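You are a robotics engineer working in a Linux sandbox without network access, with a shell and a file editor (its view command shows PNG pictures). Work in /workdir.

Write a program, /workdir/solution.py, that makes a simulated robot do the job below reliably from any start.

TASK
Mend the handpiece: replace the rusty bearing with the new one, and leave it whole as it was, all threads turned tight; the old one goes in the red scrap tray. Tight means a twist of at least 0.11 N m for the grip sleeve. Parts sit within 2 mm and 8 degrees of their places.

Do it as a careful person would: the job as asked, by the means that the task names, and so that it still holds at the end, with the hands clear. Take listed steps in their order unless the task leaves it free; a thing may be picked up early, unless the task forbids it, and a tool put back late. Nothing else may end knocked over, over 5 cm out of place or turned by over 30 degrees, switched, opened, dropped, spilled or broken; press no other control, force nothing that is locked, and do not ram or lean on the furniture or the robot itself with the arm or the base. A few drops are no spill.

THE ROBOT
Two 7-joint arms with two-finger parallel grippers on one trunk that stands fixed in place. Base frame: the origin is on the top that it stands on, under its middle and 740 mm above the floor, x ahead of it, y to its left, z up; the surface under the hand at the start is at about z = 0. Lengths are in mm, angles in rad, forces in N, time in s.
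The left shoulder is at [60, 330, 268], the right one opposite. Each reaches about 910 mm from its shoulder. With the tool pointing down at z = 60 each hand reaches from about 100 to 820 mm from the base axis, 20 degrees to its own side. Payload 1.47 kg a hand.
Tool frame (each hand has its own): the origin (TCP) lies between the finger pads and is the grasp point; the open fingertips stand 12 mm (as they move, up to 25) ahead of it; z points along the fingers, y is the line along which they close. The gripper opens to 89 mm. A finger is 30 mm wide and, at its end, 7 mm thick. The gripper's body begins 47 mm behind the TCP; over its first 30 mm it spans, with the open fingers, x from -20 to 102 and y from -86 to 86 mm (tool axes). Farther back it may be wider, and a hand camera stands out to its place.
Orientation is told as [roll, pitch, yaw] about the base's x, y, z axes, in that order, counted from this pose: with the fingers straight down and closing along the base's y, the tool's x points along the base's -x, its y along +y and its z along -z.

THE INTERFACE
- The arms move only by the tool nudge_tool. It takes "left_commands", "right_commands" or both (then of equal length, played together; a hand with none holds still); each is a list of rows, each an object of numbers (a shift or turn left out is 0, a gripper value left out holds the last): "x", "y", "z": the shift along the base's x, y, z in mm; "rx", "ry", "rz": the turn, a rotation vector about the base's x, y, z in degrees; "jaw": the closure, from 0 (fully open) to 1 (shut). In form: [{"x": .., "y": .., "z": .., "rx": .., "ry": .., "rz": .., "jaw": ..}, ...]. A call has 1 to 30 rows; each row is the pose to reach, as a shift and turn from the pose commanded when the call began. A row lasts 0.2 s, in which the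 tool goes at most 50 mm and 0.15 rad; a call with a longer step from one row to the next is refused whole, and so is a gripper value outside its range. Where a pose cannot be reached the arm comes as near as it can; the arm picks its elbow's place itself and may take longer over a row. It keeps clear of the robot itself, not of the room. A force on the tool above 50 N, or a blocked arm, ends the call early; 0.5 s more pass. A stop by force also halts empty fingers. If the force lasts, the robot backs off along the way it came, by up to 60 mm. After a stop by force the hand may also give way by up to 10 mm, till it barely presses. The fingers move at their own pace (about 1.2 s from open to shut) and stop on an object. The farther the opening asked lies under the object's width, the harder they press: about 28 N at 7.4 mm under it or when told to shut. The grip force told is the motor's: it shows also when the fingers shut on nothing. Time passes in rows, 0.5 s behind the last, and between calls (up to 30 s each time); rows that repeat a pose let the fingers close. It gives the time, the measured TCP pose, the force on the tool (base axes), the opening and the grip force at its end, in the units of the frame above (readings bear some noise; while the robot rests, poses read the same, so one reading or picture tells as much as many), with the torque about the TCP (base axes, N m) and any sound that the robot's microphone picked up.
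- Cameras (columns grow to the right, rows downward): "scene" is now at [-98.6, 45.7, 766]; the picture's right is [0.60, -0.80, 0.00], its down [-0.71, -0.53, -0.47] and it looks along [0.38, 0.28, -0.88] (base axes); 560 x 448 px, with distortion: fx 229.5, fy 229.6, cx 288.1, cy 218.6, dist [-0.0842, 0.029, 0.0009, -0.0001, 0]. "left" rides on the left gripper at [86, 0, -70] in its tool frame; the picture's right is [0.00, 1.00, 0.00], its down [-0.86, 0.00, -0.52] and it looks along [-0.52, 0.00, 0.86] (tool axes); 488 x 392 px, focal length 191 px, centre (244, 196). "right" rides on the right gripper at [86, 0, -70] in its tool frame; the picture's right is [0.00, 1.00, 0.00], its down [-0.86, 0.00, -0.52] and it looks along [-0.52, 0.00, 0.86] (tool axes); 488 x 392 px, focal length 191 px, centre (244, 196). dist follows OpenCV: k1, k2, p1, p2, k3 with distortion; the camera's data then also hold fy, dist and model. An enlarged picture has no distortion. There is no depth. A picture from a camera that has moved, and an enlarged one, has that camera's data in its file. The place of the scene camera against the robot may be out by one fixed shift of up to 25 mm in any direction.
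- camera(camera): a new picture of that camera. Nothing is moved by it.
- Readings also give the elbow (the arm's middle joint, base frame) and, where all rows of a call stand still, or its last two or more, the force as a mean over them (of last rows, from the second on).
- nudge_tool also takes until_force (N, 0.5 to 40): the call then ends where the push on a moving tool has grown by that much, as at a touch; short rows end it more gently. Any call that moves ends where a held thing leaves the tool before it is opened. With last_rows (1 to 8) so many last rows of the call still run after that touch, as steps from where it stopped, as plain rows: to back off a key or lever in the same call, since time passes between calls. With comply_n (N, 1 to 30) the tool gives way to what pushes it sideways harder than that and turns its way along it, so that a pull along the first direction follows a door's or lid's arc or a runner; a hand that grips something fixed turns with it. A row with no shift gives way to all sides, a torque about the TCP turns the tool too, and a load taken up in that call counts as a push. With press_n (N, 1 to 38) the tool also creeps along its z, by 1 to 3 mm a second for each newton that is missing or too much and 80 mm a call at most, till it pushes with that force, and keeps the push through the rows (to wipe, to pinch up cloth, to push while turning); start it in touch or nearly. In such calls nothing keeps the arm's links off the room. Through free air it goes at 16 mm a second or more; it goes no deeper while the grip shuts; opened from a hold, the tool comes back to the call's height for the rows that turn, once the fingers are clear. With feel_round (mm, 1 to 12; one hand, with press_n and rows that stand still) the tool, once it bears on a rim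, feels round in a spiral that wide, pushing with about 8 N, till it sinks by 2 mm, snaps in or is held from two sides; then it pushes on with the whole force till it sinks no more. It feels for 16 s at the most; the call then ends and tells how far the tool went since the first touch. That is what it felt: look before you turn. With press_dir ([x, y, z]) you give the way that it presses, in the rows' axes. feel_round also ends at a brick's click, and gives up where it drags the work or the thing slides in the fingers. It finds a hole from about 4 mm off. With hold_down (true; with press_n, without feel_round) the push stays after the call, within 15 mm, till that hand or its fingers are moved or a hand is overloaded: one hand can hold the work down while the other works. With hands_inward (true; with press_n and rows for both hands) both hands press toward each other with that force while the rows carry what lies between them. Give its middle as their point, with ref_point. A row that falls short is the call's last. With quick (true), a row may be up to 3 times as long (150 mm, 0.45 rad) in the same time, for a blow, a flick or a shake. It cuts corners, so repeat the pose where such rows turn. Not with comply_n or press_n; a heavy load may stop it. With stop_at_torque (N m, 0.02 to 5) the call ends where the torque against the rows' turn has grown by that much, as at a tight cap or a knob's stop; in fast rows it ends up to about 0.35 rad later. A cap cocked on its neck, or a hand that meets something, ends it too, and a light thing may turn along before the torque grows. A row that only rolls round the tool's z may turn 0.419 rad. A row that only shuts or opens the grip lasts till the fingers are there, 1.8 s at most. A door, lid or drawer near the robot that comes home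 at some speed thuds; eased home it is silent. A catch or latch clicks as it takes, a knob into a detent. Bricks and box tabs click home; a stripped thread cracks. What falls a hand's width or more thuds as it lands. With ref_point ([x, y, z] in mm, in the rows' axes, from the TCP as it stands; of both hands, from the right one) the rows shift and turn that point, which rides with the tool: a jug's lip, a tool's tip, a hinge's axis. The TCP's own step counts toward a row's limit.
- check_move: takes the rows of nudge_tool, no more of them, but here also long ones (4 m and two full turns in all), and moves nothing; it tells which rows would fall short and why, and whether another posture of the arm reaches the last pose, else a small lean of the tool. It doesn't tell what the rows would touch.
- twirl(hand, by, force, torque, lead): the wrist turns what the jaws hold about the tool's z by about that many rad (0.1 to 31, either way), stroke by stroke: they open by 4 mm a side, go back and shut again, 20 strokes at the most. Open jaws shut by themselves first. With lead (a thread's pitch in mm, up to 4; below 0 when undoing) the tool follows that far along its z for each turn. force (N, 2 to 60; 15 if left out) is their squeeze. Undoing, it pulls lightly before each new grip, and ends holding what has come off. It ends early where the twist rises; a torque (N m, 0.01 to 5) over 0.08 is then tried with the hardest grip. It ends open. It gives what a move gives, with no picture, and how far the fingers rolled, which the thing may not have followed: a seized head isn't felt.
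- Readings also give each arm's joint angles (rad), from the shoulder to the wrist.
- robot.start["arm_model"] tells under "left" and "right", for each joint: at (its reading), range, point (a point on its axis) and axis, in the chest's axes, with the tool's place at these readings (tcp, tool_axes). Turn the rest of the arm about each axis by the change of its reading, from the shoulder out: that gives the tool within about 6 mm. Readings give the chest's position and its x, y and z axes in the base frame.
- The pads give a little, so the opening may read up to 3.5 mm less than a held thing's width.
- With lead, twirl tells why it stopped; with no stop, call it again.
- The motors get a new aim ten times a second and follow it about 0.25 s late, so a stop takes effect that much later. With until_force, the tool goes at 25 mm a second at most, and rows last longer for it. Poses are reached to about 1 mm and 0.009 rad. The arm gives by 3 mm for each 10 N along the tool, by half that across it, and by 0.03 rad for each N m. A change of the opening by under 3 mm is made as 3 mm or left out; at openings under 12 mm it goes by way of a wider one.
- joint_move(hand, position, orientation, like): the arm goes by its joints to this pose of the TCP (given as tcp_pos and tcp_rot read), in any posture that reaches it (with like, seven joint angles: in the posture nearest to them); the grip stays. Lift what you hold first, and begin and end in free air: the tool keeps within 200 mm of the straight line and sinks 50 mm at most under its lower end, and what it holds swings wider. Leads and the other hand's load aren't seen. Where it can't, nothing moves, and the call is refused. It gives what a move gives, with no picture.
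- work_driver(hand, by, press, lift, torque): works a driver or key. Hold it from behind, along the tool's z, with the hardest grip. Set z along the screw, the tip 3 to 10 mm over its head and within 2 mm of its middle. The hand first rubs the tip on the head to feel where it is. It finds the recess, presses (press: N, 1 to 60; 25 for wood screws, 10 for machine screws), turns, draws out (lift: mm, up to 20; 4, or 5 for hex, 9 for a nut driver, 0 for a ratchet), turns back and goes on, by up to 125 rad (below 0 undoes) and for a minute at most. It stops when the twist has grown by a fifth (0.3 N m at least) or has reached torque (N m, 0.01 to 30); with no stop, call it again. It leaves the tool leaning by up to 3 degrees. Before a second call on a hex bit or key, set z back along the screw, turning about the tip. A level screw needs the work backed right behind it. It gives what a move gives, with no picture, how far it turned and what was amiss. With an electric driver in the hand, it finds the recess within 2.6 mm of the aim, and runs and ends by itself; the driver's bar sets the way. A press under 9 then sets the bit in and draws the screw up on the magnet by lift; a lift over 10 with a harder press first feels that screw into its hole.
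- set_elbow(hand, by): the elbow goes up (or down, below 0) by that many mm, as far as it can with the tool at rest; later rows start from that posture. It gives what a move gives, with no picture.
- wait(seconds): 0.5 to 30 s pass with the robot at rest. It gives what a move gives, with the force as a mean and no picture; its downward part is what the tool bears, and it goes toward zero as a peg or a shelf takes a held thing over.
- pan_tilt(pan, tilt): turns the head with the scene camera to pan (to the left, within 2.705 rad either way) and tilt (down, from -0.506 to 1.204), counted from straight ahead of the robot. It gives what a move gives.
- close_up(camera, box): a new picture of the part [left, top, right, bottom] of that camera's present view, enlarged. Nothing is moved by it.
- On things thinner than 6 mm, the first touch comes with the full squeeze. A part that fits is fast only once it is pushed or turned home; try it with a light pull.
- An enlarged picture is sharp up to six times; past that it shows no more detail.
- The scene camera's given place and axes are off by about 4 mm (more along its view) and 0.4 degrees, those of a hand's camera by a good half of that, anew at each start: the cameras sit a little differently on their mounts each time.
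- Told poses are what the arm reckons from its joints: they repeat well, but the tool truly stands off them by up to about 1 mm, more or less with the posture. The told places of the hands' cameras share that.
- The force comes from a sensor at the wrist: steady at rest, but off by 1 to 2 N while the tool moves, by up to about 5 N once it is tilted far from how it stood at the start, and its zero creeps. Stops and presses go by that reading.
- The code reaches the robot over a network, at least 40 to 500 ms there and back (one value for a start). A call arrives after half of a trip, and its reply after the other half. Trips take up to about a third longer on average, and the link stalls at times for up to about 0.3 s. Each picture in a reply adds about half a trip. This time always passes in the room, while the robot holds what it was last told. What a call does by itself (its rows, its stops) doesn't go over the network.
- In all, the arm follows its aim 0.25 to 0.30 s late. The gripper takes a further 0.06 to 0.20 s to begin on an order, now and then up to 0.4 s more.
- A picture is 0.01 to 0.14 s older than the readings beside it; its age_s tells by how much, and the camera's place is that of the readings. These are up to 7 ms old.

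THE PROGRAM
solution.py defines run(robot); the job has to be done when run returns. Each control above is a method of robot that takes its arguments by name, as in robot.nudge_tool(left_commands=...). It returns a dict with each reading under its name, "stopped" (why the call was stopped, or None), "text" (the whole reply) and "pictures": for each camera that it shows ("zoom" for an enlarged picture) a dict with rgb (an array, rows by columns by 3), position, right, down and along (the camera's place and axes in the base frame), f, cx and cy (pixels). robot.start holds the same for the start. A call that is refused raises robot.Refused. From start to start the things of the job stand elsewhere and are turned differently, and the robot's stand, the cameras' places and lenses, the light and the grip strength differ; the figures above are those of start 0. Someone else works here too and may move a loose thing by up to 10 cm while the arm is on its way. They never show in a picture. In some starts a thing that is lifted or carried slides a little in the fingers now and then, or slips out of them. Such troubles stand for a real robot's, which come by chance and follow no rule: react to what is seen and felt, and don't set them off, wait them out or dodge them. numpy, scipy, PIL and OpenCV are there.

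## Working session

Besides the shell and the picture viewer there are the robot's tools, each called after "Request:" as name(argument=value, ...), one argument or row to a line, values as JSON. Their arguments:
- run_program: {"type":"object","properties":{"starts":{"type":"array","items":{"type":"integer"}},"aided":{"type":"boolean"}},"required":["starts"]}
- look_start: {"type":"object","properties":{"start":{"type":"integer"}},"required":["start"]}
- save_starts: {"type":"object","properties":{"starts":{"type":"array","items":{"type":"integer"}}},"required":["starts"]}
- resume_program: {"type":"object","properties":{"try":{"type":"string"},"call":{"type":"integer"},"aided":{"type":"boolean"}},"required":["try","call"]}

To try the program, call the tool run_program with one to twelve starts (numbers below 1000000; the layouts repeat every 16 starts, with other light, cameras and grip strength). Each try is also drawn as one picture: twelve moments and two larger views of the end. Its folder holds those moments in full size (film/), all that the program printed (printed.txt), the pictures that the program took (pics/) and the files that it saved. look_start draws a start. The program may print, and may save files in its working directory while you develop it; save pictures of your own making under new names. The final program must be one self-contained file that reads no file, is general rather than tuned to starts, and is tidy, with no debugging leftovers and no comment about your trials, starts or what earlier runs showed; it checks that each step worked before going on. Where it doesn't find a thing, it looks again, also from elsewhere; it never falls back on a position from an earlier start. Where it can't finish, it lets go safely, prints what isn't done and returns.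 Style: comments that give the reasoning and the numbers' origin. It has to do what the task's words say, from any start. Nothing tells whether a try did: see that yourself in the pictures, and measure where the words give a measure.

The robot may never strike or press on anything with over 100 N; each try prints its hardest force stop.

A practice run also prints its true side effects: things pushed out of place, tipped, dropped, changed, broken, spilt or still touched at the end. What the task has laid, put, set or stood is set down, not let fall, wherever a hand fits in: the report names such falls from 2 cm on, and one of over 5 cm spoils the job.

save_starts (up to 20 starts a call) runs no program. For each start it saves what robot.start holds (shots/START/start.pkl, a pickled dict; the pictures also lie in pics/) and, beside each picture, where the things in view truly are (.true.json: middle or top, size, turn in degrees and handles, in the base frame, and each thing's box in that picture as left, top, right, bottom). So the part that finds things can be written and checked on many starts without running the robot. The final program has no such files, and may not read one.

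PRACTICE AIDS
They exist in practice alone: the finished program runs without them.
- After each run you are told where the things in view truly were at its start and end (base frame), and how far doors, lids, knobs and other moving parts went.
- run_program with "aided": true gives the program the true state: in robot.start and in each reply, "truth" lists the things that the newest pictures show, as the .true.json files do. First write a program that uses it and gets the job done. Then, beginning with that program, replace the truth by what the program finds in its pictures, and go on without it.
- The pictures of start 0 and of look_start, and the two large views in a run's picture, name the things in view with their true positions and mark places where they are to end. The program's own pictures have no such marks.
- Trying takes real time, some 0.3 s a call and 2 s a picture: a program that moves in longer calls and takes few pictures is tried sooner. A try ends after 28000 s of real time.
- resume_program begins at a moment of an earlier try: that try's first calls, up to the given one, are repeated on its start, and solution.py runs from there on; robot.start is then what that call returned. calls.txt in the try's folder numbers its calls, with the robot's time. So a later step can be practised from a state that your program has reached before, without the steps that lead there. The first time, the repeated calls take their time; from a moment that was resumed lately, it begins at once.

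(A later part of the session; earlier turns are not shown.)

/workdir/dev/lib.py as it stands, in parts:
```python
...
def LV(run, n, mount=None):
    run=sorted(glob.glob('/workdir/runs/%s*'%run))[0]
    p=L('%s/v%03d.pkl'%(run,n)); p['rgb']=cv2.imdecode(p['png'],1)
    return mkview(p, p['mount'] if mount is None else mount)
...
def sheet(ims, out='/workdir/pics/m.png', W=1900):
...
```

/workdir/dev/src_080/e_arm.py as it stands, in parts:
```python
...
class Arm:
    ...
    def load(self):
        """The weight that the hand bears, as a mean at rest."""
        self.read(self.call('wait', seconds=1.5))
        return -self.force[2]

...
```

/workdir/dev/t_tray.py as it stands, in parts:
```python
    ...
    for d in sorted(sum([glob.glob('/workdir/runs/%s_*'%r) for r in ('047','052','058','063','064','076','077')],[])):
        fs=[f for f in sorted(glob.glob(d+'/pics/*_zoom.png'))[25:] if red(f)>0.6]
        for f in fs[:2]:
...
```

```bash
cd /workdir; sed -n 285,405p src/g_steps.py; ls runs/080_start161/pics | head -20; ls runs/080_start161/pics | tail -5; sed -n 100,260p runs/080_start161/calls.txt | cut -c1-150
```

```text
            self.release()
            self.take(SLEEVE, at(self.axis, foot), self.stroke_tool(-1))
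        if not any('come off' in self.twirl(-1) for _ in range(10)):
            self.release()
            raise Trouble('the grip sleeve does not come off its thread')
        self.in_hand.origin[0] = 0

    def put_on(self, part):
        """Thread the held part over the spindle's top, or the bur into it, and let it go there."""
        tool = self.work_tool(self.held_lean())
        self.carry_over(self.axis, tool)
        self.see_held()
        self.carry_to(at(self.axis, SPINDLE_TOP + 15), tool)
        if self.held_lean() > -STEEP:    # from a level hand, the part hides the spindle
            self.see_axis()
        self.feel_in(at(self.axis, SPINDLE_TOP), tool, 1.0)    # the chamfers catch a part that is up to 0.9 mm off
        self.push_down(part)
        if part is BUR and not -3 < self.foot()[2] - BUR.seat < 4:    # only in the spindle does it bottom there
            raise Trouble('the bur has gone beside the spindle')
        self.release()
        self.mounted.append(part)

    def push_down(self, part):
        """Take the held part down the spindle as far as it goes by the grip alone."""
        goal = part.seat + part.rests
        if part is NEW:
            # A leaning hand only starts the bearing; it is wrung home with an upright one.
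            self.ease(-3 if self.held_lean() > 0.02 else goal - 1 - self.foot()[2], 17, wring=0.6)
        while part is not NEW and self.foot()[2] > goal + 1:
            if self.foot()[2] < goal + 6 or self.lower(goal + 4, step=2.5, force=4) is None:
                self.lower(goal - 1.5, step=0.6)
            if self.foot()[2] > goal + 1 and not self.ease(-min(self.foot()[2] - goal, 4), 10, wring=0.3):
                break
        if part is BUR:    # till it bottoms in the spindle
            self.ease(min(goal - 5 - self.foot()[2], -1), 8)
        LOG('down', part.name, self.foot()[2])

    def seat(self, part):
        """See that a part on the spindle is down on its seat, and make it fast there."""
        if apart(self.arm.aim, self.axis) > 12 or self.arm.aim[2] > 230:
            self.come_to_handpiece(part)
        for _ in range(5):
            foot = self.find_on_spindle(part)
            if foot < part.seat + part.rests + part.slack:
                break
            self.take(part, at(self.axis, foot), self.work_tool())
            self.push_down(part)
            self.release()
        else:
            raise Trouble('the %s does not go down to its seat' % part.name)
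        if part is SLEEVE:
            self.screw(foot)
        if part is CAP:
            self.snap_on()

    def screw(self, foot):
        """Screw the sleeve down and tight, and measure the twist that it then holds."""
        arm = self.arm
        self.take(SLEEVE, at(self.axis, foot), self.stroke_tool(1))
        for _ in range(11):
            if 'torque asked' in self.twirl(1, torque=0.16):
                break
        self.release()
        foot = self.see_height(SLEEVE, SLEEVE.seat - 2, SLEEVE.seat + 6)
        if foot is None or foot > SLEEVE.seat + 1:
            raise Trouble('the grip sleeve is not down on its thread')
        # The twist grows by about 1 N m a radian. Aim well over the 0.11 N m asked, short of the 0.2 it came with.
        zero, twist = arm.twist, 0.0
        trace = []  #DEV
        self.take(SLEEVE, at(self.axis, SLEEVE.seat), facing(bearing_of(arm.aim_tool)))
        for _ in range(40):
            arm.move(arm.aim, turn(-0.005 * UP) @ arm.aim_tool, rest=2, loaded=True)
            twist = max(twist, arm.twist - zero)
            trace.append('%.3f:%.2f' % (bearing_of(arm.tool), arm.twist - zero))  #DEV
            if twist > 0.155:
                break
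        LOG('twist', ' '.join(trace))
        self.release()
        if twist < 0.135:
            raise Trouble('the grip sleeve is not tight')

    def snap_on(self):
        """Press the cap home with the shut fingertips: that takes more than the pads can hold."""
        arm, tool = self.arm, self.work_tool()
        above = at(self.axis, SPINDLE_TOP + 8 + FINGERTIP)
        arm.move(above, tool)
        arm.fingers(0)
        arm.settle(above)
        self.unloaded = arm.force.copy()
        self.touch(SPINDLE_TOP + FINGERTIP - 2, step=1.0)
        self.ease(-4, 42)
        snapped = arm.heard('snap')
        LOG('pressed', arm.tcp[2] - SPINDLE_TOP - FINGERTIP, snapped)
        arm.move(above, step=3, loaded=True)
        arm.fingers(CAP.width + 14)
        if not snapped:    # it may have been home already: try it with a light pull
            self.take(CAP, at(self.axis, CAP.seat), tool)
            loose = self.ease(1.5, 4.5)
            self.lower(CAP.seat, step=0.6)
            self.release()
            if loose:
                raise Trouble('the dust cap does not snap home')

    # ---- on the bench, the board and the tray ----

    def set_down(self, place, tool):
        """Lower the held part onto the ground at a place, and let it go."""
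        part = self.held
        self.descend(place + 30 * UP - tool @ self.in_hand.origin, tool)
        if self.laying is None:
            self.see_held()
        self.carry_to(at(place, max(self.foot()[2] - 8, place[2] + 12)), tool)
        # Wherever the part sits in the fingers, the ground is met when the fingertips get there at the latest.
        # This is the foot's height then; a bearing is held above the fingertips, so they touch first.
        on_tips = place[2] + self.foot()[2] - (self.arm.tcp + HAND @ tool.T)[:, 2].min()
        met = self.lower(on_tips - 6, step=1.0)
        LOG('set down', part.name, met, place[2], on_tips)
        if met is None or met > max(place[2], on_tips) + 8:
            raise Trouble('the %s did not meet its ground' % part.name)
        if met < on_tips + 1.5:    # so that the fingertips don't scrape as they open
            self.arm.move(self.arm.aim + 1.0 * UP)
000_left.json
000_left.png
000_right.json
000_right.png
000_scene.json
000_scene.png
005_zoom.json
005_zoom.png
006_zoom.json
006_zoom.png
007_zoom.json
007_zoom.png
008_zoom.json
008_zoom.png
016_zoom.json
016_zoom.png
020_zoom.json
020_zoom.png
023_zoom.json
023_zoom.png
989_zoom.png
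992_zoom.json
992_zoom.png
996_zoom.json
996_zoom.png
100 199.5 s nudge_tool
101 200.9 s nudge_tool
102 202.3 s nudge_tool
103 203.7 s nudge_tool
104 205.4 s nudge_tool
105 211.2 s nudge_tool
106 212.8 s nudge_tool
107 218.6 s nudge_tool
108 219.9 s nudge_tool
109 221.7 s nudge_tool
110 227.4 s nudge_tool
111 229.0 s nudge_tool
112 234.7 s nudge_tool
113 236.1 s nudge_tool
114 237.4 s nudge_tool
115 238.8 s nudge_tool
116 240.3 s nudge_tool
117 241.8 s nudge_tool
118 247.6 s nudge_tool
119 249.1 s nudge_tool
120 252.5 s nudge_tool
121 253.9 s nudge_tool
122 254.3 s close_up
123 256.0 s nudge_tool
124 257.3 s nudge_tool
125 258.7 s nudge_tool
126 260.1 s nudge_tool
127 261.4 s nudge_tool
128 263.4 s nudge_tool
129 264.9 s nudge_tool
130 266.5 s nudge_tool
131 268.1 s nudge_tool
132 269.8 s nudge_tool
133 271.0 s nudge_tool
134 274.6 s nudge_tool
135 275.8 s nudge_tool
136 277.5 s nudge_tool
137 280.9 s nudge_tool
138 281.3 s close_up
139 283.4 s nudge_tool
140 284.8 s nudge_tool
141 290.7 s nudge_tool
142 291.8 s nudge_tool
143 293.4 s nudge_tool
144 296.0 s nudge_tool
145 298.3 s nudge_tool
146 299.6 s nudge_tool
147 300.1 s close_up
148 301.5 s nudge_tool
149 304.0 s nudge_tool
150 305.4 s nudge_tool
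151 306.8 s nudge_tool
152 307.2 s close_up
153 308.2 s close_up
154 311.9 s nudge_tool
155 313.2 s nudge_tool
156 314.6 s nudge_tool
157 316.0 s nudge_tool
158 317.4 s nudge_tool
159 323.5 s nudge_tool
160 325.3 s nudge_tool
161 326.9 s nudge_tool
162 328.5 s nudge_tool
163 330.1 s nudge_tool
164 332.1 s nudge_tool
165 333.4 s nudge_tool
166 334.8 s nudge_tool
167 336.6 s nudge_tool
168 347.7 s twirl
169 353.4 s nudge_tool
170 363.0 s twirl
171 364.6 s nudge_tool
172 366.1 s nudge_tool
173 371.9 s nudge_tool
174 373.0 s nudge_tool
175 374.2 s nudge_tool
176 376.4 s nudge_tool
177 377.5 s nudge_tool
178 379.2 s nudge_tool
179 382.2 s nudge_tool
180 382.6 s close_up
181 384.5 s nudge_tool
182 385.9 s nudge_tool
183 387.2 s nudge_tool
184 388.6 s nudge_tool
185 394.3 s nudge_tool
186 395.9 s nudge_tool
187 398.4 s nudge_tool
188 401.1 s nudge_tool
189 402.5 s nudge_tool
190 402.9 s close_up
191 405.1 s nudge_tool
192 406.5 s nudge_tool
193 407.9 s nudge_tool
194 408.2 s close_up
195 409.2 s close_up
196 410.8 s nudge_tool
197 415.4 s nudge_tool
198 417.2 s nudge_tool
199 418.7 s nudge_tool
200 420.3 s nudge_tool
201 423.9 s nudge_tool
202 425.1 s nudge_tool
203 427.0 s nudge_tool
204 428.1 s nudge_tool
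205 430.0 s nudge_tool
206 430.8 s nudge_tool
207 432.8 s nudge_tool
208 435.8 s nudge_tool
209 437.1 s nudge_tool
210 437.5 s close_up
211 438.5 s close_up
212 440.4 s close_up
213 442.3 s close_up
214 444.3 s close_up
215 446.2 s close_up
216 449.8 s nudge_tool
217 452.0 s nudge_tool
218 452.4 s close_up
219 454.6 s nudge_tool
220 457.9 s nudge_tool
221 460.1 s nudge_tool
222 460.5 s close_up
223 462.7 s nudge_tool
224 466.3 s nudge_tool
225 468.5 s nudge_tool
226 468.9 s close_up
227 475.6 s nudge_tool
228 481.3 s nudge_tool
229 483.5 s nudge_tool
230 483.9 s close_up
231 486.1 s nudge_tool
232 489.4 s nudge_tool
233 491.6 s nudge_tool
234 492.0 s close_up
235 494.2 s nudge_tool
236 497.8 s nudge_tool
237 499.9 s nudge_tool
238 500.4 s close_up
239 507.2 s nudge_tool
240 509.6 s nudge_tool
241 511.0 s nudge_tool
242 511.4 s close_up
243 512.3 s close_up
244 520.4 s nudge_tool
245 522.6 s nudge_tool
246 523.0 s close_up
247 525.2 s nudge_tool
248 528.6 s nudge_tool
249 529.9 s nudge_tool
250 530.4 s close_up
251 534.1 s nudge_tool
252 535.5 s nudge_tool
253 535.9 s close_up
254 544.0 s nudge_tool
255 546.1 s nudge_tool
256 546.5 s close_up
257 547.5 s close_up
258 549.5 s close_up
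259 551.4 s close_up
260 553.4 s close_up
```

```bash
cd /workdir; cat src/b_shapes.py src/c_vision.py src/d_plan.py
```

```text
# ------------------------------------------------------------------------------------------------
# Shapes. Each gives the edges that an eye would see, as points and tangents in its own frame.
# The sizes are the parts' own, as measured in enlarged pictures.
# ------------------------------------------------------------------------------------------------

class Turned:
    """A part of revolution that stands on its origin."""

    def __init__(self, outline, bore, circles):
        self.z, self.r = np.array(outline, float).T      # (height, outer radius) from the foot up
        self.bore = bore                                 # radius of the hole through it
        self.circles = circles                           # (height, radius) of its sharp edges
        self.height, self.radius = self.z[-1], self.r.max()

    def above(self, height):
        """The part without what lies under a height."""
        outline = [(height, np.interp(height, self.z, self.r))] + [p for p in zip(self.z, self.r) if p[0] > height]
        return Turned(outline, self.bore, [circle for circle in self.circles if circle[0] >= height])

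    def edges(self, eye):
        points, tangents = [], []
        for z, r in self.circles:
            a = np.linspace(0, 2 * math.pi, int(12 + 8 * r), endpoint=False)
            points.append(np.c_[r * np.cos(a), r * np.sin(a), np.full_like(a, z)])
            tangents.append(np.c_[-np.sin(a), np.cos(a), 0 * a])
        # The outline against the background: where the line of sight grazes the surface.
        z = np.arange(self.z[0] + 0.4, self.height - 0.3, max(0.7, self.height / 45))
        r = np.interp(z, self.z, self.r)
        slope = (np.interp(z + 0.2, self.z, self.r) - np.interp(z - 0.2, self.z, self.r)) / 0.4
        cosine = (r + slope * (eye[2] - z)) / max(math.hypot(eye[0], eye[1]), 1e-3)
        z, r, slope, cosine = (v[np.abs(cosine) < 0.95] for v in (z, r, slope, cosine))
        for side in (-1, 1):
            a = math.atan2(eye[1], eye[0]) + side * np.arccos(cosine)
            points.append(np.c_[r * np.cos(a), r * np.sin(a), z])
            tangents.append(unit(np.c_[slope * np.cos(a), slope * np.sin(a), np.ones_like(a)]))
        return np.vstack(points), np.vstack(tangents)

    def contains(self, points):
        r = np.hypot(points[..., 0], points[..., 1])
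        outer = np.interp(points[..., 2], self.z, self.r, left=0, right=0)
        return (r < outer - 0.12) & (r > self.bore)


class Slab:
    """A block with cut corners that stands on its origin; only its upper rim shows well."""

    def __init__(self, length, width, height, corner):
        self.half, self.height, self.corner = np.array([length, width]) / 2, height, corner

    def edges(self, eye):
        (u, v), c = self.half, self.corner
        ring = np.array([(u, v - c), (u - c, v), (c - u, v), (-u, v - c),
                         (-u, c - v), (c - u, -v), (u - c, -v), (u, c - v)])
        points, tangents = [], []
        for a, b in zip(ring, np.roll(ring, -1, axis=0)):
            count = max(1, round(24 * np.linalg.norm(b - a) / (u + v)))
            for share in (np.arange(count) + 0.5) / count:
                points.append(at(a + share * (b - a), self.height))
                tangents.append(at(unit(b - a), 0))
        return np.array(points), np.array(tangents)

    def contains(self, points):
        flat = np.abs(points[..., :2])
        return ((flat < self.half - 0.2).all(-1) & (flat.sum(-1) < self.half.sum() - self.corner - 0.2)
                & (points[..., 2] > 0) & (points[..., 2] < self.height - 0.2))


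MOTOR = Turned([(50, 13), (86, 13), (86.01, 8.25), (92, 8.25), (92.01, 6.2), (97, 6.2), (97.01, 4.65),
                (124, 4.65)], 0, [(86, 13), (124, 4.65)])
SPINDLE = Turned([(124, 3), (160.5, 3), (161, 2.5)], 0, [(160.5, 3), (161, 2.5), (161, 1.9)])
RUSTY_RING = Turned([(0, 6.1), (0.4, 6.5), (4.6, 6.5), (5, 6.1)], 3.0, [(0.4, 6.5), (5, 6.15), (5, 3.3)])
SEALED_RING = Turned([(0, 6.1), (0.4, 6.5), (4.6, 6.5), (5, 6.1)], 3.0,
                     [(0.4, 6.5), (5, 6.15), (5, 5.55), (5, 4.2)])
BRASS_RING = Turned([(0, 5.6), (0.4, 6), (7.6, 6), (8, 5.6)], 3.1, [(0.4, 6), (7.6, 6), (8, 5.55), (8, 3.7)])
TUBE = Turned([(0, 12.3), (20, 12), (28, 11.5), (40, 10.75), (52, 9.5), (64, 7.0)], 3.2,
              [(0, 12.3), (64, 7.0), (64, 3.4)])
NOSE = Turned([(0, 6.4), (8, 6.4), (10, 4.9)], 3.1, [(0, 3.8), (0.1, 6.4), (10, 4.9), (10, 3.2)])
CUTTER = Turned([(0, 1.175), (39, 1.175), (41, 2.5), (44, 3.2), (47, 3.0), (50, 2.0), (52, 0.5)], 0,
                [(30, 1.175), (32, 1.175)])
TIP = Turned([(0, 0.9), (0.3, 1.175), (7, 1.175)], 0, [(0.3, 1.175)])    # the end of the bur's shank
PLATE = Slab(83.4, 75.4, 8, 4)
BLOCK = Slab(19.4, 19.4, 26, 3)
FUNNEL = Turned([(25.9, 0), (26, 0)], 0, [(26, 3.5)])
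PEG = Turned([(8, 4.5), (18, 4.5), (18.01, 2.5), (23, 2.5)], 0, [(18, 4.5), (23, 2.5)])
TRAY = Slab(90, 70, 20, 3)


# ------------------------------------------------------------------------------------------------
# Seeing: pictures, and shapes fitted to their edges.
# ------------------------------------------------------------------------------------------------

MOUNT_DOUBT = np.array([2.0] * 3 + [0.003] * 3)    # a hand camera sits about 2 mm and 0.25 degrees off


class View:
    """An enlarged picture of a hand camera, with the tool's pose and the camera's mounting error."""

    def __init__(self, picture, arm):
        self.rgb = np.asarray(picture['rgb'], np.float32)
        self.focal, self.centre = picture['f'], np.array([picture['cx'], picture['cy']]) - 0.5
        # The camera's pose is reckoned from the tool's, as it is the tool that must meet what is seen.
        self.tcp, self.tool, self.opening = arm.tcp, arm.tool, arm.opening
        self.lens, self.lens_axes = arm.lens, arm.lens_axes
        self.remount(arm.mount)
        # The square root evens out the grain between dark and bright places.
        self.tone = cv2.GaussianBlur(np.sqrt(self.rgb + 4), (0, 0), 1.0)
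        gx, gy = (cv2.Sobel(self.tone, cv2.CV_32F, *order) / 8 for order in ((1, 0), (0, 1)))
        power = (gx * gx + gy * gy).sum(-1)
        self.grain = math.sqrt(max(np.median(power), 1e-4))
        # Edge directions as doubled angles, so that dark-to-light and light-to-dark count alike,
        # and scaled by the contrast around, so that faint edges count nearly as much as bold ones.
        self.grainlines = (np.dstack([(gx * gx - gy * gy).sum(-1), 2 * (gx * gy).sum(-1)])
                           / (cv2.GaussianBlur(power, (0, 0), 2.5) + (2.5 * self.grain) ** 2)[..., None])

    def remount(self, mount):
        """Correct the told camera pose by a shift and a turn in the tool's axes."""
        self.eye = self.tcp + self.tool @ (self.lens + mount[:3])
        self.axes = self.tool @ turn(mount[3:]) @ self.lens_axes

    def project(self, points):
        local = (points - self.eye) @ self.axes
        return self.centre + self.focal * local[..., :2] / np.maximum(local[..., 2:], 1)

    def inside(self, pixels, margin=0):
        size = np.array(self.rgb.shape[1::-1])
        return ((pixels >= margin) & (pixels <= size - 1 - margin)).all(-1)

    def blueness(self, points):
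        """Log B/R of the colours at points."""
        colours = np.log(sample(self.tone, self.project(points)[None])[0])
        return 2 * (colours[:, 2] - colours[:, 0])    # twice, as the tone is a square root

    def in_fingers(self, points):
        """Whether points lie in the fingers (30 wide, 9 thick at the tip, thicker behind) or their pads."""
        x, y, z = np.moveaxis((points - self.tcp) @ self.tool, -1, 0)
        side = np.abs(y) - self.opening / 2
        return (np.abs(x) < 15) & (z < FINGERTIP) & (side > -0.4) & (side < 9 + 0.5 * (FINGERTIP - z))

    def behind_fingers(self, points):
        """Whether far points lie in the part of the picture that the fingers take up."""
        x, y, z = np.moveaxis((points - self.eye) @ self.tool, -1, 0)
        scale = (FINGERTIP - self.lens[2]) / np.maximum(z, 1)    # to where the rays pass the fingertips
        ahead = self.lens[0] + scale * x - 18
        return (ahead < 0) & (np.abs(scale * y) < self.opening / 2 + 16 - ahead)

    def outline(self, points, tangents):
        """The pixels of edge points and the normals of the edges there."""
        pixels = self.project(points)
        along = unit(self.project(points + 0.05 * tangents) - pixels + 1e-9)
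        return pixels, np.c_[-along[:, 1], along[:, 0]]

    def snap(self, pixels, normals, reach):
        """How far along its normal the nearest clear edge lies from each pixel, and how clear it is."""
        steps = np.arange(-reach - 1.5, reach + 1.6, 0.5)
        along = np.c_[normals[:, 1], -normals[:, 0]]
        line = pixels[:, None] + steps[:, None] * normals[:, None]
        tone = sum(sample(self.tone, line + k * along[:, None]) for k in (-2, 0, 2)) / 3
        slope = np.linalg.norm(tone[:, 2:] - tone[:, :-2], axis=-1)
        middle = slope[:, 1:-1]
        peaks = middle * ((middle >= slope[:, :-2]) & (middle > slope[:, 2:]))
        best = np.argmax(peaks * np.exp(-(steps[2:-2] / reach) ** 2), axis=1)
        rows = np.arange(len(pixels))
        before, top, after = (slope[rows, best + k] for k in (0, 1, 2))
        fine = np.clip((after - before) / np.maximum(2 * (2 * top - before - after), 1e-6), -0.5, 0.5)
        peak = peaks[rows, best]
        return steps[best + 2] + 0.5 * fine, peak ** 2 / (peak ** 2 + (2 * self.grain) ** 2)


def sample(image, pixels):
    pixels = pixels.astype(np.float32)
    return cv2.remap(image, pixels[..., 0], pixels[..., 1], cv2.INTER_LINEAR, borderMode=cv2.BORDER_REPLICATE)


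def doubled(normals):
    return np.c_[normals[:, 0] ** 2 - normals[:, 1] ** 2, 2 * normals[:, 0] * normals[:, 1]]


class Pose:
    """Where a thing stands and how it is turned; `match` tells how well it fitted a picture.

    A fallen thing is tilted about the y of its frame, so that the frame can stay level.
    """

    def __init__(self, origin, frame=None, match=0.0, tilt=0.0):
        self.origin = np.array(origin, float)
        self.frame = np.eye(3) if frame is None else frame
        self.axes = self.frame @ turn([0, tilt, 0]) if tilt else self.frame
        self.match, self.tilt = match, tilt

    def __call__(self, points):
        return self.origin + np.asarray(points, float) @ self.axes.T

    def moved(self, step):
        """Shifted along and turned about the axes of its frame."""
        return Pose(self.origin + self.frame @ step[:3], self.frame @ turn(step[3:]), tilt=self.tilt)

    def edges(self, pieces, view):
        """The edges of the pieces that show in the view, in the pieces' own frame."""
        eye = (view.eye - self.origin) @ self.axes
        found = [(shape.edges(eye - offset), offset) for shape, offset in pieces]
        points = np.vstack([p + offset for (p, _), offset in found])
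        tangents = np.vstack([t for (_, t), _ in found])
        rays = points + np.geomspace(0.3, 300, 110)[:, None, None] * unit(eye - points)
        hidden = [shape.contains(rays - offset) for shape, offset in pieces] + [view.in_fingers(self(rays))]
        shown = ~np.any(hidden, axis=(0, 1)) & view.inside(view.project(self(points)), 4)
        return points[shown], tangents[shown]

    def outline(self, edges, view):
        return view.outline(self(edges[0]), edges[1] @ self.axes.T)


def agreement(view, pieces, pose):
    """The share of the pieces' outline that runs along edges of the picture: 0 by chance, 1 at best."""
    pixels, normals = pose.outline(pose.edges(pieces, view), view)
    if len(pixels) < 20:
        return 0.0
    lines = sample(view.grainlines, pixels[None])[0]
    return float(np.clip((lines * doubled(normals)).sum(-1), -1, 1).mean())


def search(view, pieces, pose, span, keep=4):
    """The likeliest poses within +-span (shifts, turns) of a pose, by trying a lattice of them."""
    edges = pose.edges(pieces, view)
    if len(edges[0]) < 20:
        return []
    edges = tuple(e[::1 + len(e) // 250] for e in edges)
    pixels = view.project(pose(edges[0]))
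    # The lattice is as fine in pixels along each free direction, with about 8000 points at most.
    travel = np.array([np.linalg.norm(view.project(pose.moved(step)(edges[0])) - pixels, axis=1).mean()
                       for step in np.diag(span)])
    pitch = 2.0
    while np.prod(2 * np.ceil(travel / pitch - 1e-6) + 1) > 8000:
        pitch *= 1.15
    ticks = [np.linspace(-s, s, 2 * int(np.ceil(t / pitch - 1e-6)) + 1) for s, t in zip(span, travel)]
    shifts = np.array(list(itertools.product(*ticks[:3])))
    lines = cv2.GaussianBlur(view.grainlines, (0, 0), 0.5 * pitch)
    steps, scores = [], []
    for rotation in itertools.product(*ticks[3:]):
        turned = pose.moved(np.r_[0, 0, 0, rotation])
        normals = turned.outline(edges, view)[1]
        tried = view.project(turned(edges[0]) + (shifts @ pose.frame.T)[:, None])
        scores.append((sample(lines, tried) * doubled(normals)).sum((1, 2)))
        steps.append(np.c_[shifts, np.tile(rotation, (len(shifts), 1))])
    steps, scores = np.vstack(steps), np.concatenate(scores)
    cells = steps * travel / np.maximum(span, 1e-9) / pitch
    found = []
    while len(found) < keep and np.isfinite(scores).any():
        best = np.argmax(scores)
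        found.append((pose.moved(steps[best]), pitch))
        scores[np.abs(cells - cells[best]).max(1) < 2.5] = -np.inf
    return found


def refine(views, pieces, pose, sigma, reach, mount=None):
    """Draw a pose onto the edges near its outline; sigma is its doubt (0 holds a direction fixed).

    Given a guess at the camera's mounting error, that is solved for too and returned with the pose.
    """
    sigma = np.r_[sigma, MOUNT_DOUBT * (mount is not None)]
    free = sigma > 0
    state = np.zeros(12)

    def apply(values):
        state[free] = values * sigma[free]
        if mount is not None:
            for view in views:
                view.remount(state[6:])
        return pose.moved(state[:6])

    def misfit(values):
        now = apply(values)
        gaps = [((view.project(now(points)) - goals) * normals).sum(1) * weights
                for view, points, goals, normals, weights in pairs]
        return np.r_[np.concatenate(gaps), values]

    values = np.r_[np.zeros(6), np.zeros(6) if mount is None else mount / MOUNT_DOUBT][free]
    for window in (reach, max(reach / 2, 2.5), 2.5, 2.0, 2.0):
        now, pairs = apply(values), []
        for view in views:
            edges = now.edges(pieces, view)
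            if len(edges[0]) >= 20:
                pixels, normals = now.outline(edges, view)
                gap, clear = view.snap(pixels, normals, window)
                # Far edges are likely other things' edges. Neighbouring points err alike, so each
                # counts as good to only about 3 px.
                weights = clear / np.hypot(1, 2 * gap / window) / 3
                pairs.append((view, edges[0], pixels + gap[:, None] * normals, normals, weights))
        if pairs:
            values = least_squares(misfit, values, method='lm', max_nfev=40).x
    result = apply(values)
    result.match = float(np.mean([agreement(view, pieces, result) for view in views]))
    return result, state[6:]


def fit(view, pieces, pose, span):
    """The pose within +-span (shifts, turns) at which the pieces fit the view best."""
    span = np.array(span, float)
    fits = [refine([view], pieces, start, span, 1.5 * pitch)[0] for start, pitch in search(view, pieces, pose, span)]
    return max(fits, key=lambda found: found.match, default=pose.moved(np.zeros(6)))


class Plan:
    """A view laid out flat as a plan of the bench, 2 mm a cell, in colours relative to the bench's grey."""

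    CELL = 2.0
    # Hue (the angle in the plane of log R/G and log B/G), least strength of colour, length, width.
    LOOKS = {'holder': (math.radians(180), 0.10, 60, 60),
             'board': (math.radians(-52), 0.25, 84, 76),
             'tray': (math.radians(0), 0.45, 90, 70)}

    def __init__(self, view, centre, half, height=8):
        ticks = np.arange(-half, half + 1, self.CELL)
        self.places = np.dstack(np.meshgrid(centre[0] + ticks, centre[1] + ticks, indexing='ij'))
        self.eye, self.height = view.eye, height
        ground = np.dstack([self.places, np.full(self.places.shape[:2], height)])
        pixels = view.project(ground)
        self.seen, self.hidden = view.inside(pixels), view.behind_fingers(ground)
        logs = np.log(cv2.GaussianBlur(sample(view.rgb, pixels), (0, 0), 1.0) + 4)
        fine = logs - cv2.GaussianBlur(logs, (0, 0), 1.5)
        self.detail = np.sqrt(cv2.GaussianBlur((fine ** 2).mean(-1), (0, 0), 1.5))
        self.light = logs.mean(-1)
        # The bench is the brightest large thing in view, so the brighter cells give its grey.
        bright = self.seen & (self.light >= np.percentile(self.light[self.seen], 55))
        colour = logs[..., [0, 2]] - logs[..., 1:2]
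        colour -= np.median(colour[bright], axis=0)
        self.light -= np.median(self.light[bright])
        self.hue, self.strength = np.arctan2(colour[..., 1], colour[..., 0]), np.linalg.norm(colour, axis=-1)
        self.tint = np.linalg.norm(cv2.GaussianBlur(colour, (0, 0), 2.5), axis=-1)

    def find(self, name, count=1):
        """The best places for a rectangle of the thing's colour and size with other colours around it."""
        hue, strength, length, width = self.LOOKS[name]
        like = (np.exp(-(wrap(self.hue - hue) / 0.35) ** 2) * np.minimum(self.strength / strength, 1) ** 2
                * self.seen * (self.light > -2.2)).astype(np.float32)
        x, y = np.meshgrid(*[np.arange(-36, 37) * self.CELL] * 2, indexing='ij')
        yaws, scores = np.radians(np.arange(0, 180, 7.5)), []
        for c, s in zip(np.cos(yaws), np.sin(yaws)):
            outside = np.maximum(np.abs(c * x + s * y) - length / 2, np.abs(c * y - s * x) - width / 2)
            body, rim = outside < 0, (outside > 2) & (outside < 14)
            scores.append(cv2.filter2D(like, -1, body / body.sum() - rim / rim.sum(), borderType=cv2.BORDER_CONSTANT))
        score, yaw, found = np.max(scores, axis=0), yaws[np.argmax(scores, axis=0)], []
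        for _ in range(count):
            cell = np.unravel_index(score.argmax(), score.shape)
            found.append(Pose(at(self.places[cell], 0), turn(yaw[cell] * UP), float(score[cell])))
            score[self.gap_to(self.places[cell]) < length] = -1
        return found

    def gap_to(self, place):
        return np.linalg.norm(self.places - place[:2], axis=-1)

    def clearance(self, free):
        """How far each cell lies from the nearest one that is not free."""
        return cv2.distanceTransform(np.pad(free, 1).astype(np.uint8), cv2.DIST_L2, 5)[1:-1, 1:-1] * self.CELL

    def bench(self, place):
        """The clearance on the bare bench around a place. The floor and the leaflet are as grey as the
        bench, so the faintest edge counts, and only what hangs together with the place."""
        faintest = 0.004 + 1.5 * np.percentile(self.detail[self.seen], 20)
        clear = self.clearance(self.seen & (self.tint < 0.06) & (self.light > -1.4) & (self.detail < faintest))
        patches = cv2.connectedComponents((clear > 25).astype(np.uint8))[1]
        return clear * np.isin(patches, patches[(self.gap_to(place) < 140) & (patches > 0)])

    def things(self, known=()):
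        """The cells that show a thing other than known upright cylinders (x, y, radius, height).

        A thing has colour or sharp edges; the hand's own shadow has neither.
        """
        things = self.seen & ~self.hidden & ((self.tint > 0.15) | (self.detail > 0.025))
        for x, y, radius, height in known:
            for z in np.arange(0, min(height, 0.7 * self.eye[2]) + 5, 10):
                scale = (self.eye[2] - self.height) / (self.eye[2] - z)
                things &= self.gap_to(self.eye[:2] + scale * ((x, y) - self.eye[:2])) > scale * radius + 4
        return things

    def gaps(self, known):
        """A function that tells how far points lie from such things, seen from above; below 0 within them."""
        things = self.things(known)
        cells = self.clearance(~things) - self.clearance(things)

        def look_up(points):
            index = np.round((points[:, :2] - self.places[0, 0]) / self.CELL).astype(int)
            return cells[tuple(np.clip(index, 0, len(cells) - 1).T)]

        return look_up

    def specks(self, count, known):
        """The places of small things, those that stand alone first."""
        fresh = self.things(known)
        detail = np.minimum(self.detail, 0.04) * fresh
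        score, found = (cv2.GaussianBlur(detail, (0, 0), 2) - cv2.GaussianBlur(detail, (0, 0), 8)) * fresh, []
        while len(found) < count and score.max() > 0.004:
            found.append(at(self.places[np.unravel_index(score.argmax(), score.shape)], 0))
            score[self.gap_to(found[-1]) < 18] = 0
        return found
```

```bash
cd /workdir; cat > dev/pics.py <<'E'
"""pics.py RUN from to [scale]: the program's own pictures of an unlogged run, by file number"""
import sys, glob, cv2, os, numpy as np, json
from lib import sheet
run, a, b = sys.argv[1], int(sys.argv[2]), int(sys.argv[3]); sc = float(sys.argv[4]) if len(sys.argv) > 4 else 0.75
d = '/workdir/runs/' + run
files = sorted((int(os.path.basename(f).split('_')[0]), f) for f in glob.glob(d + '/pics/*_zoom.png'))
ims = []
for c, f in files:
    if a <= c <= b:
        im = cv2.imread(f); im = np.clip(255 * (im / max(np.percentile(im, 99), 1)) ** 0.7, 0, 255).astype(np.uint8)
        im = cv2.resize(im, None, fx=sc, fy=sc, interpolation=cv2.INTER_AREA); cv2.putText(im, 'c%d' % c, (2, 14), 0, 0.5, (0, 255, 255)); ims.append(im)
print(len(files)); sheet(ims)
E
./py dev/pics.py 080_start161 178 262 0.6
```

```text
497
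```

View /workdir/pics/m.png

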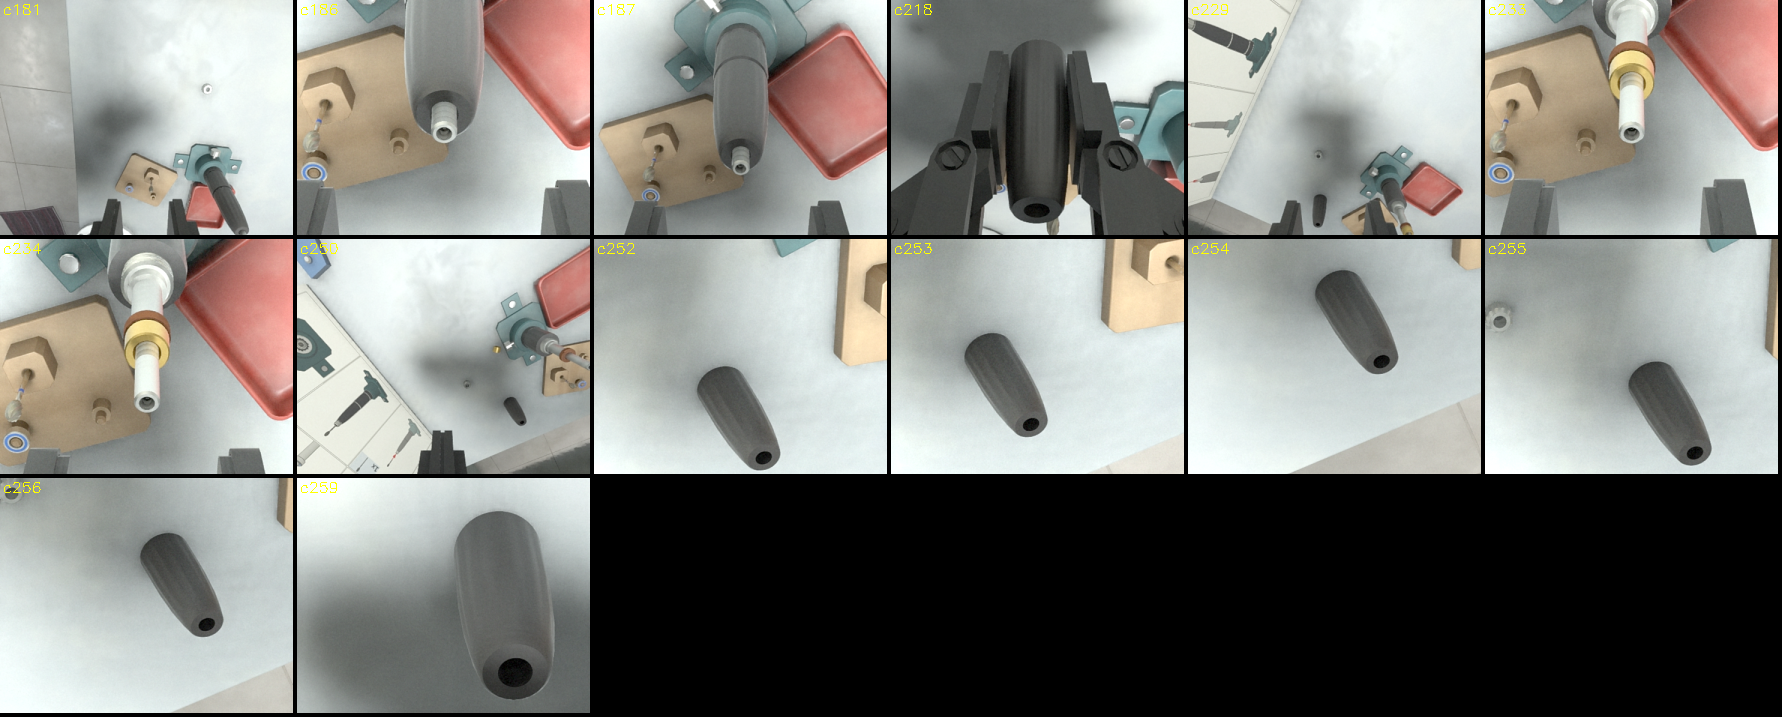

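```bash
cd /workdir; ./py - <<'E'
import cv2, numpy as np, json
im=cv2.imread('runs/080_start161/pics/250_zoom.png'); print(im.shape, json.load(open('runs/080_start161/pics/250_zoom.json')))
cv2.imwrite('pics/a.png', cv2.resize(im,None,fx=2.2,fy=2.2,interpolation=cv2.INTER_CUBIC))
E
./py dev/pics.py 080_start161 260 420 0.42; cat dev/t_tray.py | head -50; grep -n "collar" -i runs/080/* 2>/dev/null | head; ls runs/080
```

```text
(392, 488, 3) {'position': [341.0, 69.7, 307.5], 'right': [-0.8505, 0.526, 0.0029], 'down': [0.4507, 0.7258, 0.5196], 'along': [0.2713, 0.4432, -0.8543], 'f': 320.9, 'cx': 246.0, 'cy': 284.6, 'age_s': 0.044}
497
import sys; sys.path.insert(0,'/workdir/dev')
from lib import *
import json
def JV(f, w=26.5):
    j=json.load(open(f.replace('.png','.json'))); j['rgb']=cv2.imread(f)[...,::-1]
    ax=np.array([j['right'],j['down'],j['along']]).T; u,_,vt=np.linalg.svd(ax); ax=u@vt
    tool=ax@NOM[1].T
    return View(j, NS(tcp=np.array(j['position'])-tool@NOM[0],tool=tool,opening=w,lens=NOM[0],lens_axes=NOM[1],mount=np.zeros(6)))
def ground(v,z):
    d=v.axes@np.r_[(np.array(v.rgb.shape[1::-1])/2-v.centre)/v.focal,1]; return v.eye+d*(z-v.eye[2])/d[2]
def red(f):
    im = cv2.resize(cv2.imread(f), (60, 48)).astype(float)
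    return np.mean((im[..., 2] > 1.25 * im[..., 1]) & (im[..., 2] > 1.25 * im[..., 0]))
if __name__=='__main__':
    out=[]
    for d in sorted(sum([glob.glob('/workdir/runs/%s_*'%r) for r in ('047','052','058','063','064','076','077')],[])):
        fs=[f for f in sorted(glob.glob(d+'/pics/*_zoom.png'))[25:] if red(f)>0.6]
        for f in fs[:2]:
            v=JV(f)
            if 50<v.tcp[2]<70:
                foot=at(ground(v,6.5),4); p=fit(v,alone(RUSTY_RING),Pose(foot),[14,14,0,0,0,0])
                out.append((p.match,f,p.origin-foot,v.grain)); break
    out.sort(key=lambda o:o[0]); pickle.dump(out,open('/tmp/tray.pkl','wb'))
    for o in out[:14]: print('%.2f'%o[0],o[1][14:],np.round(o[2],1),'%.3f'%o[3])
    print(len(out),np.percentile([o[0] for o in out],[10,25,50,75]))
    ims=[]
    for m,f,s,g in out[:8]:
        v=JV(f); foot=at(ground(v,6.5),4)+s
        ims+=[draw(v,[],1,False)[110:290,150:340],draw(v,[(alone(RUSTY_RING),Pose(foot))],1,False)[110:290,150:340]]
    sheet([cv2.resize(i,None,fx=2,fy=2) for i in ims],W=1600)ls: cannot access 'runs/080': No such file or directory
```

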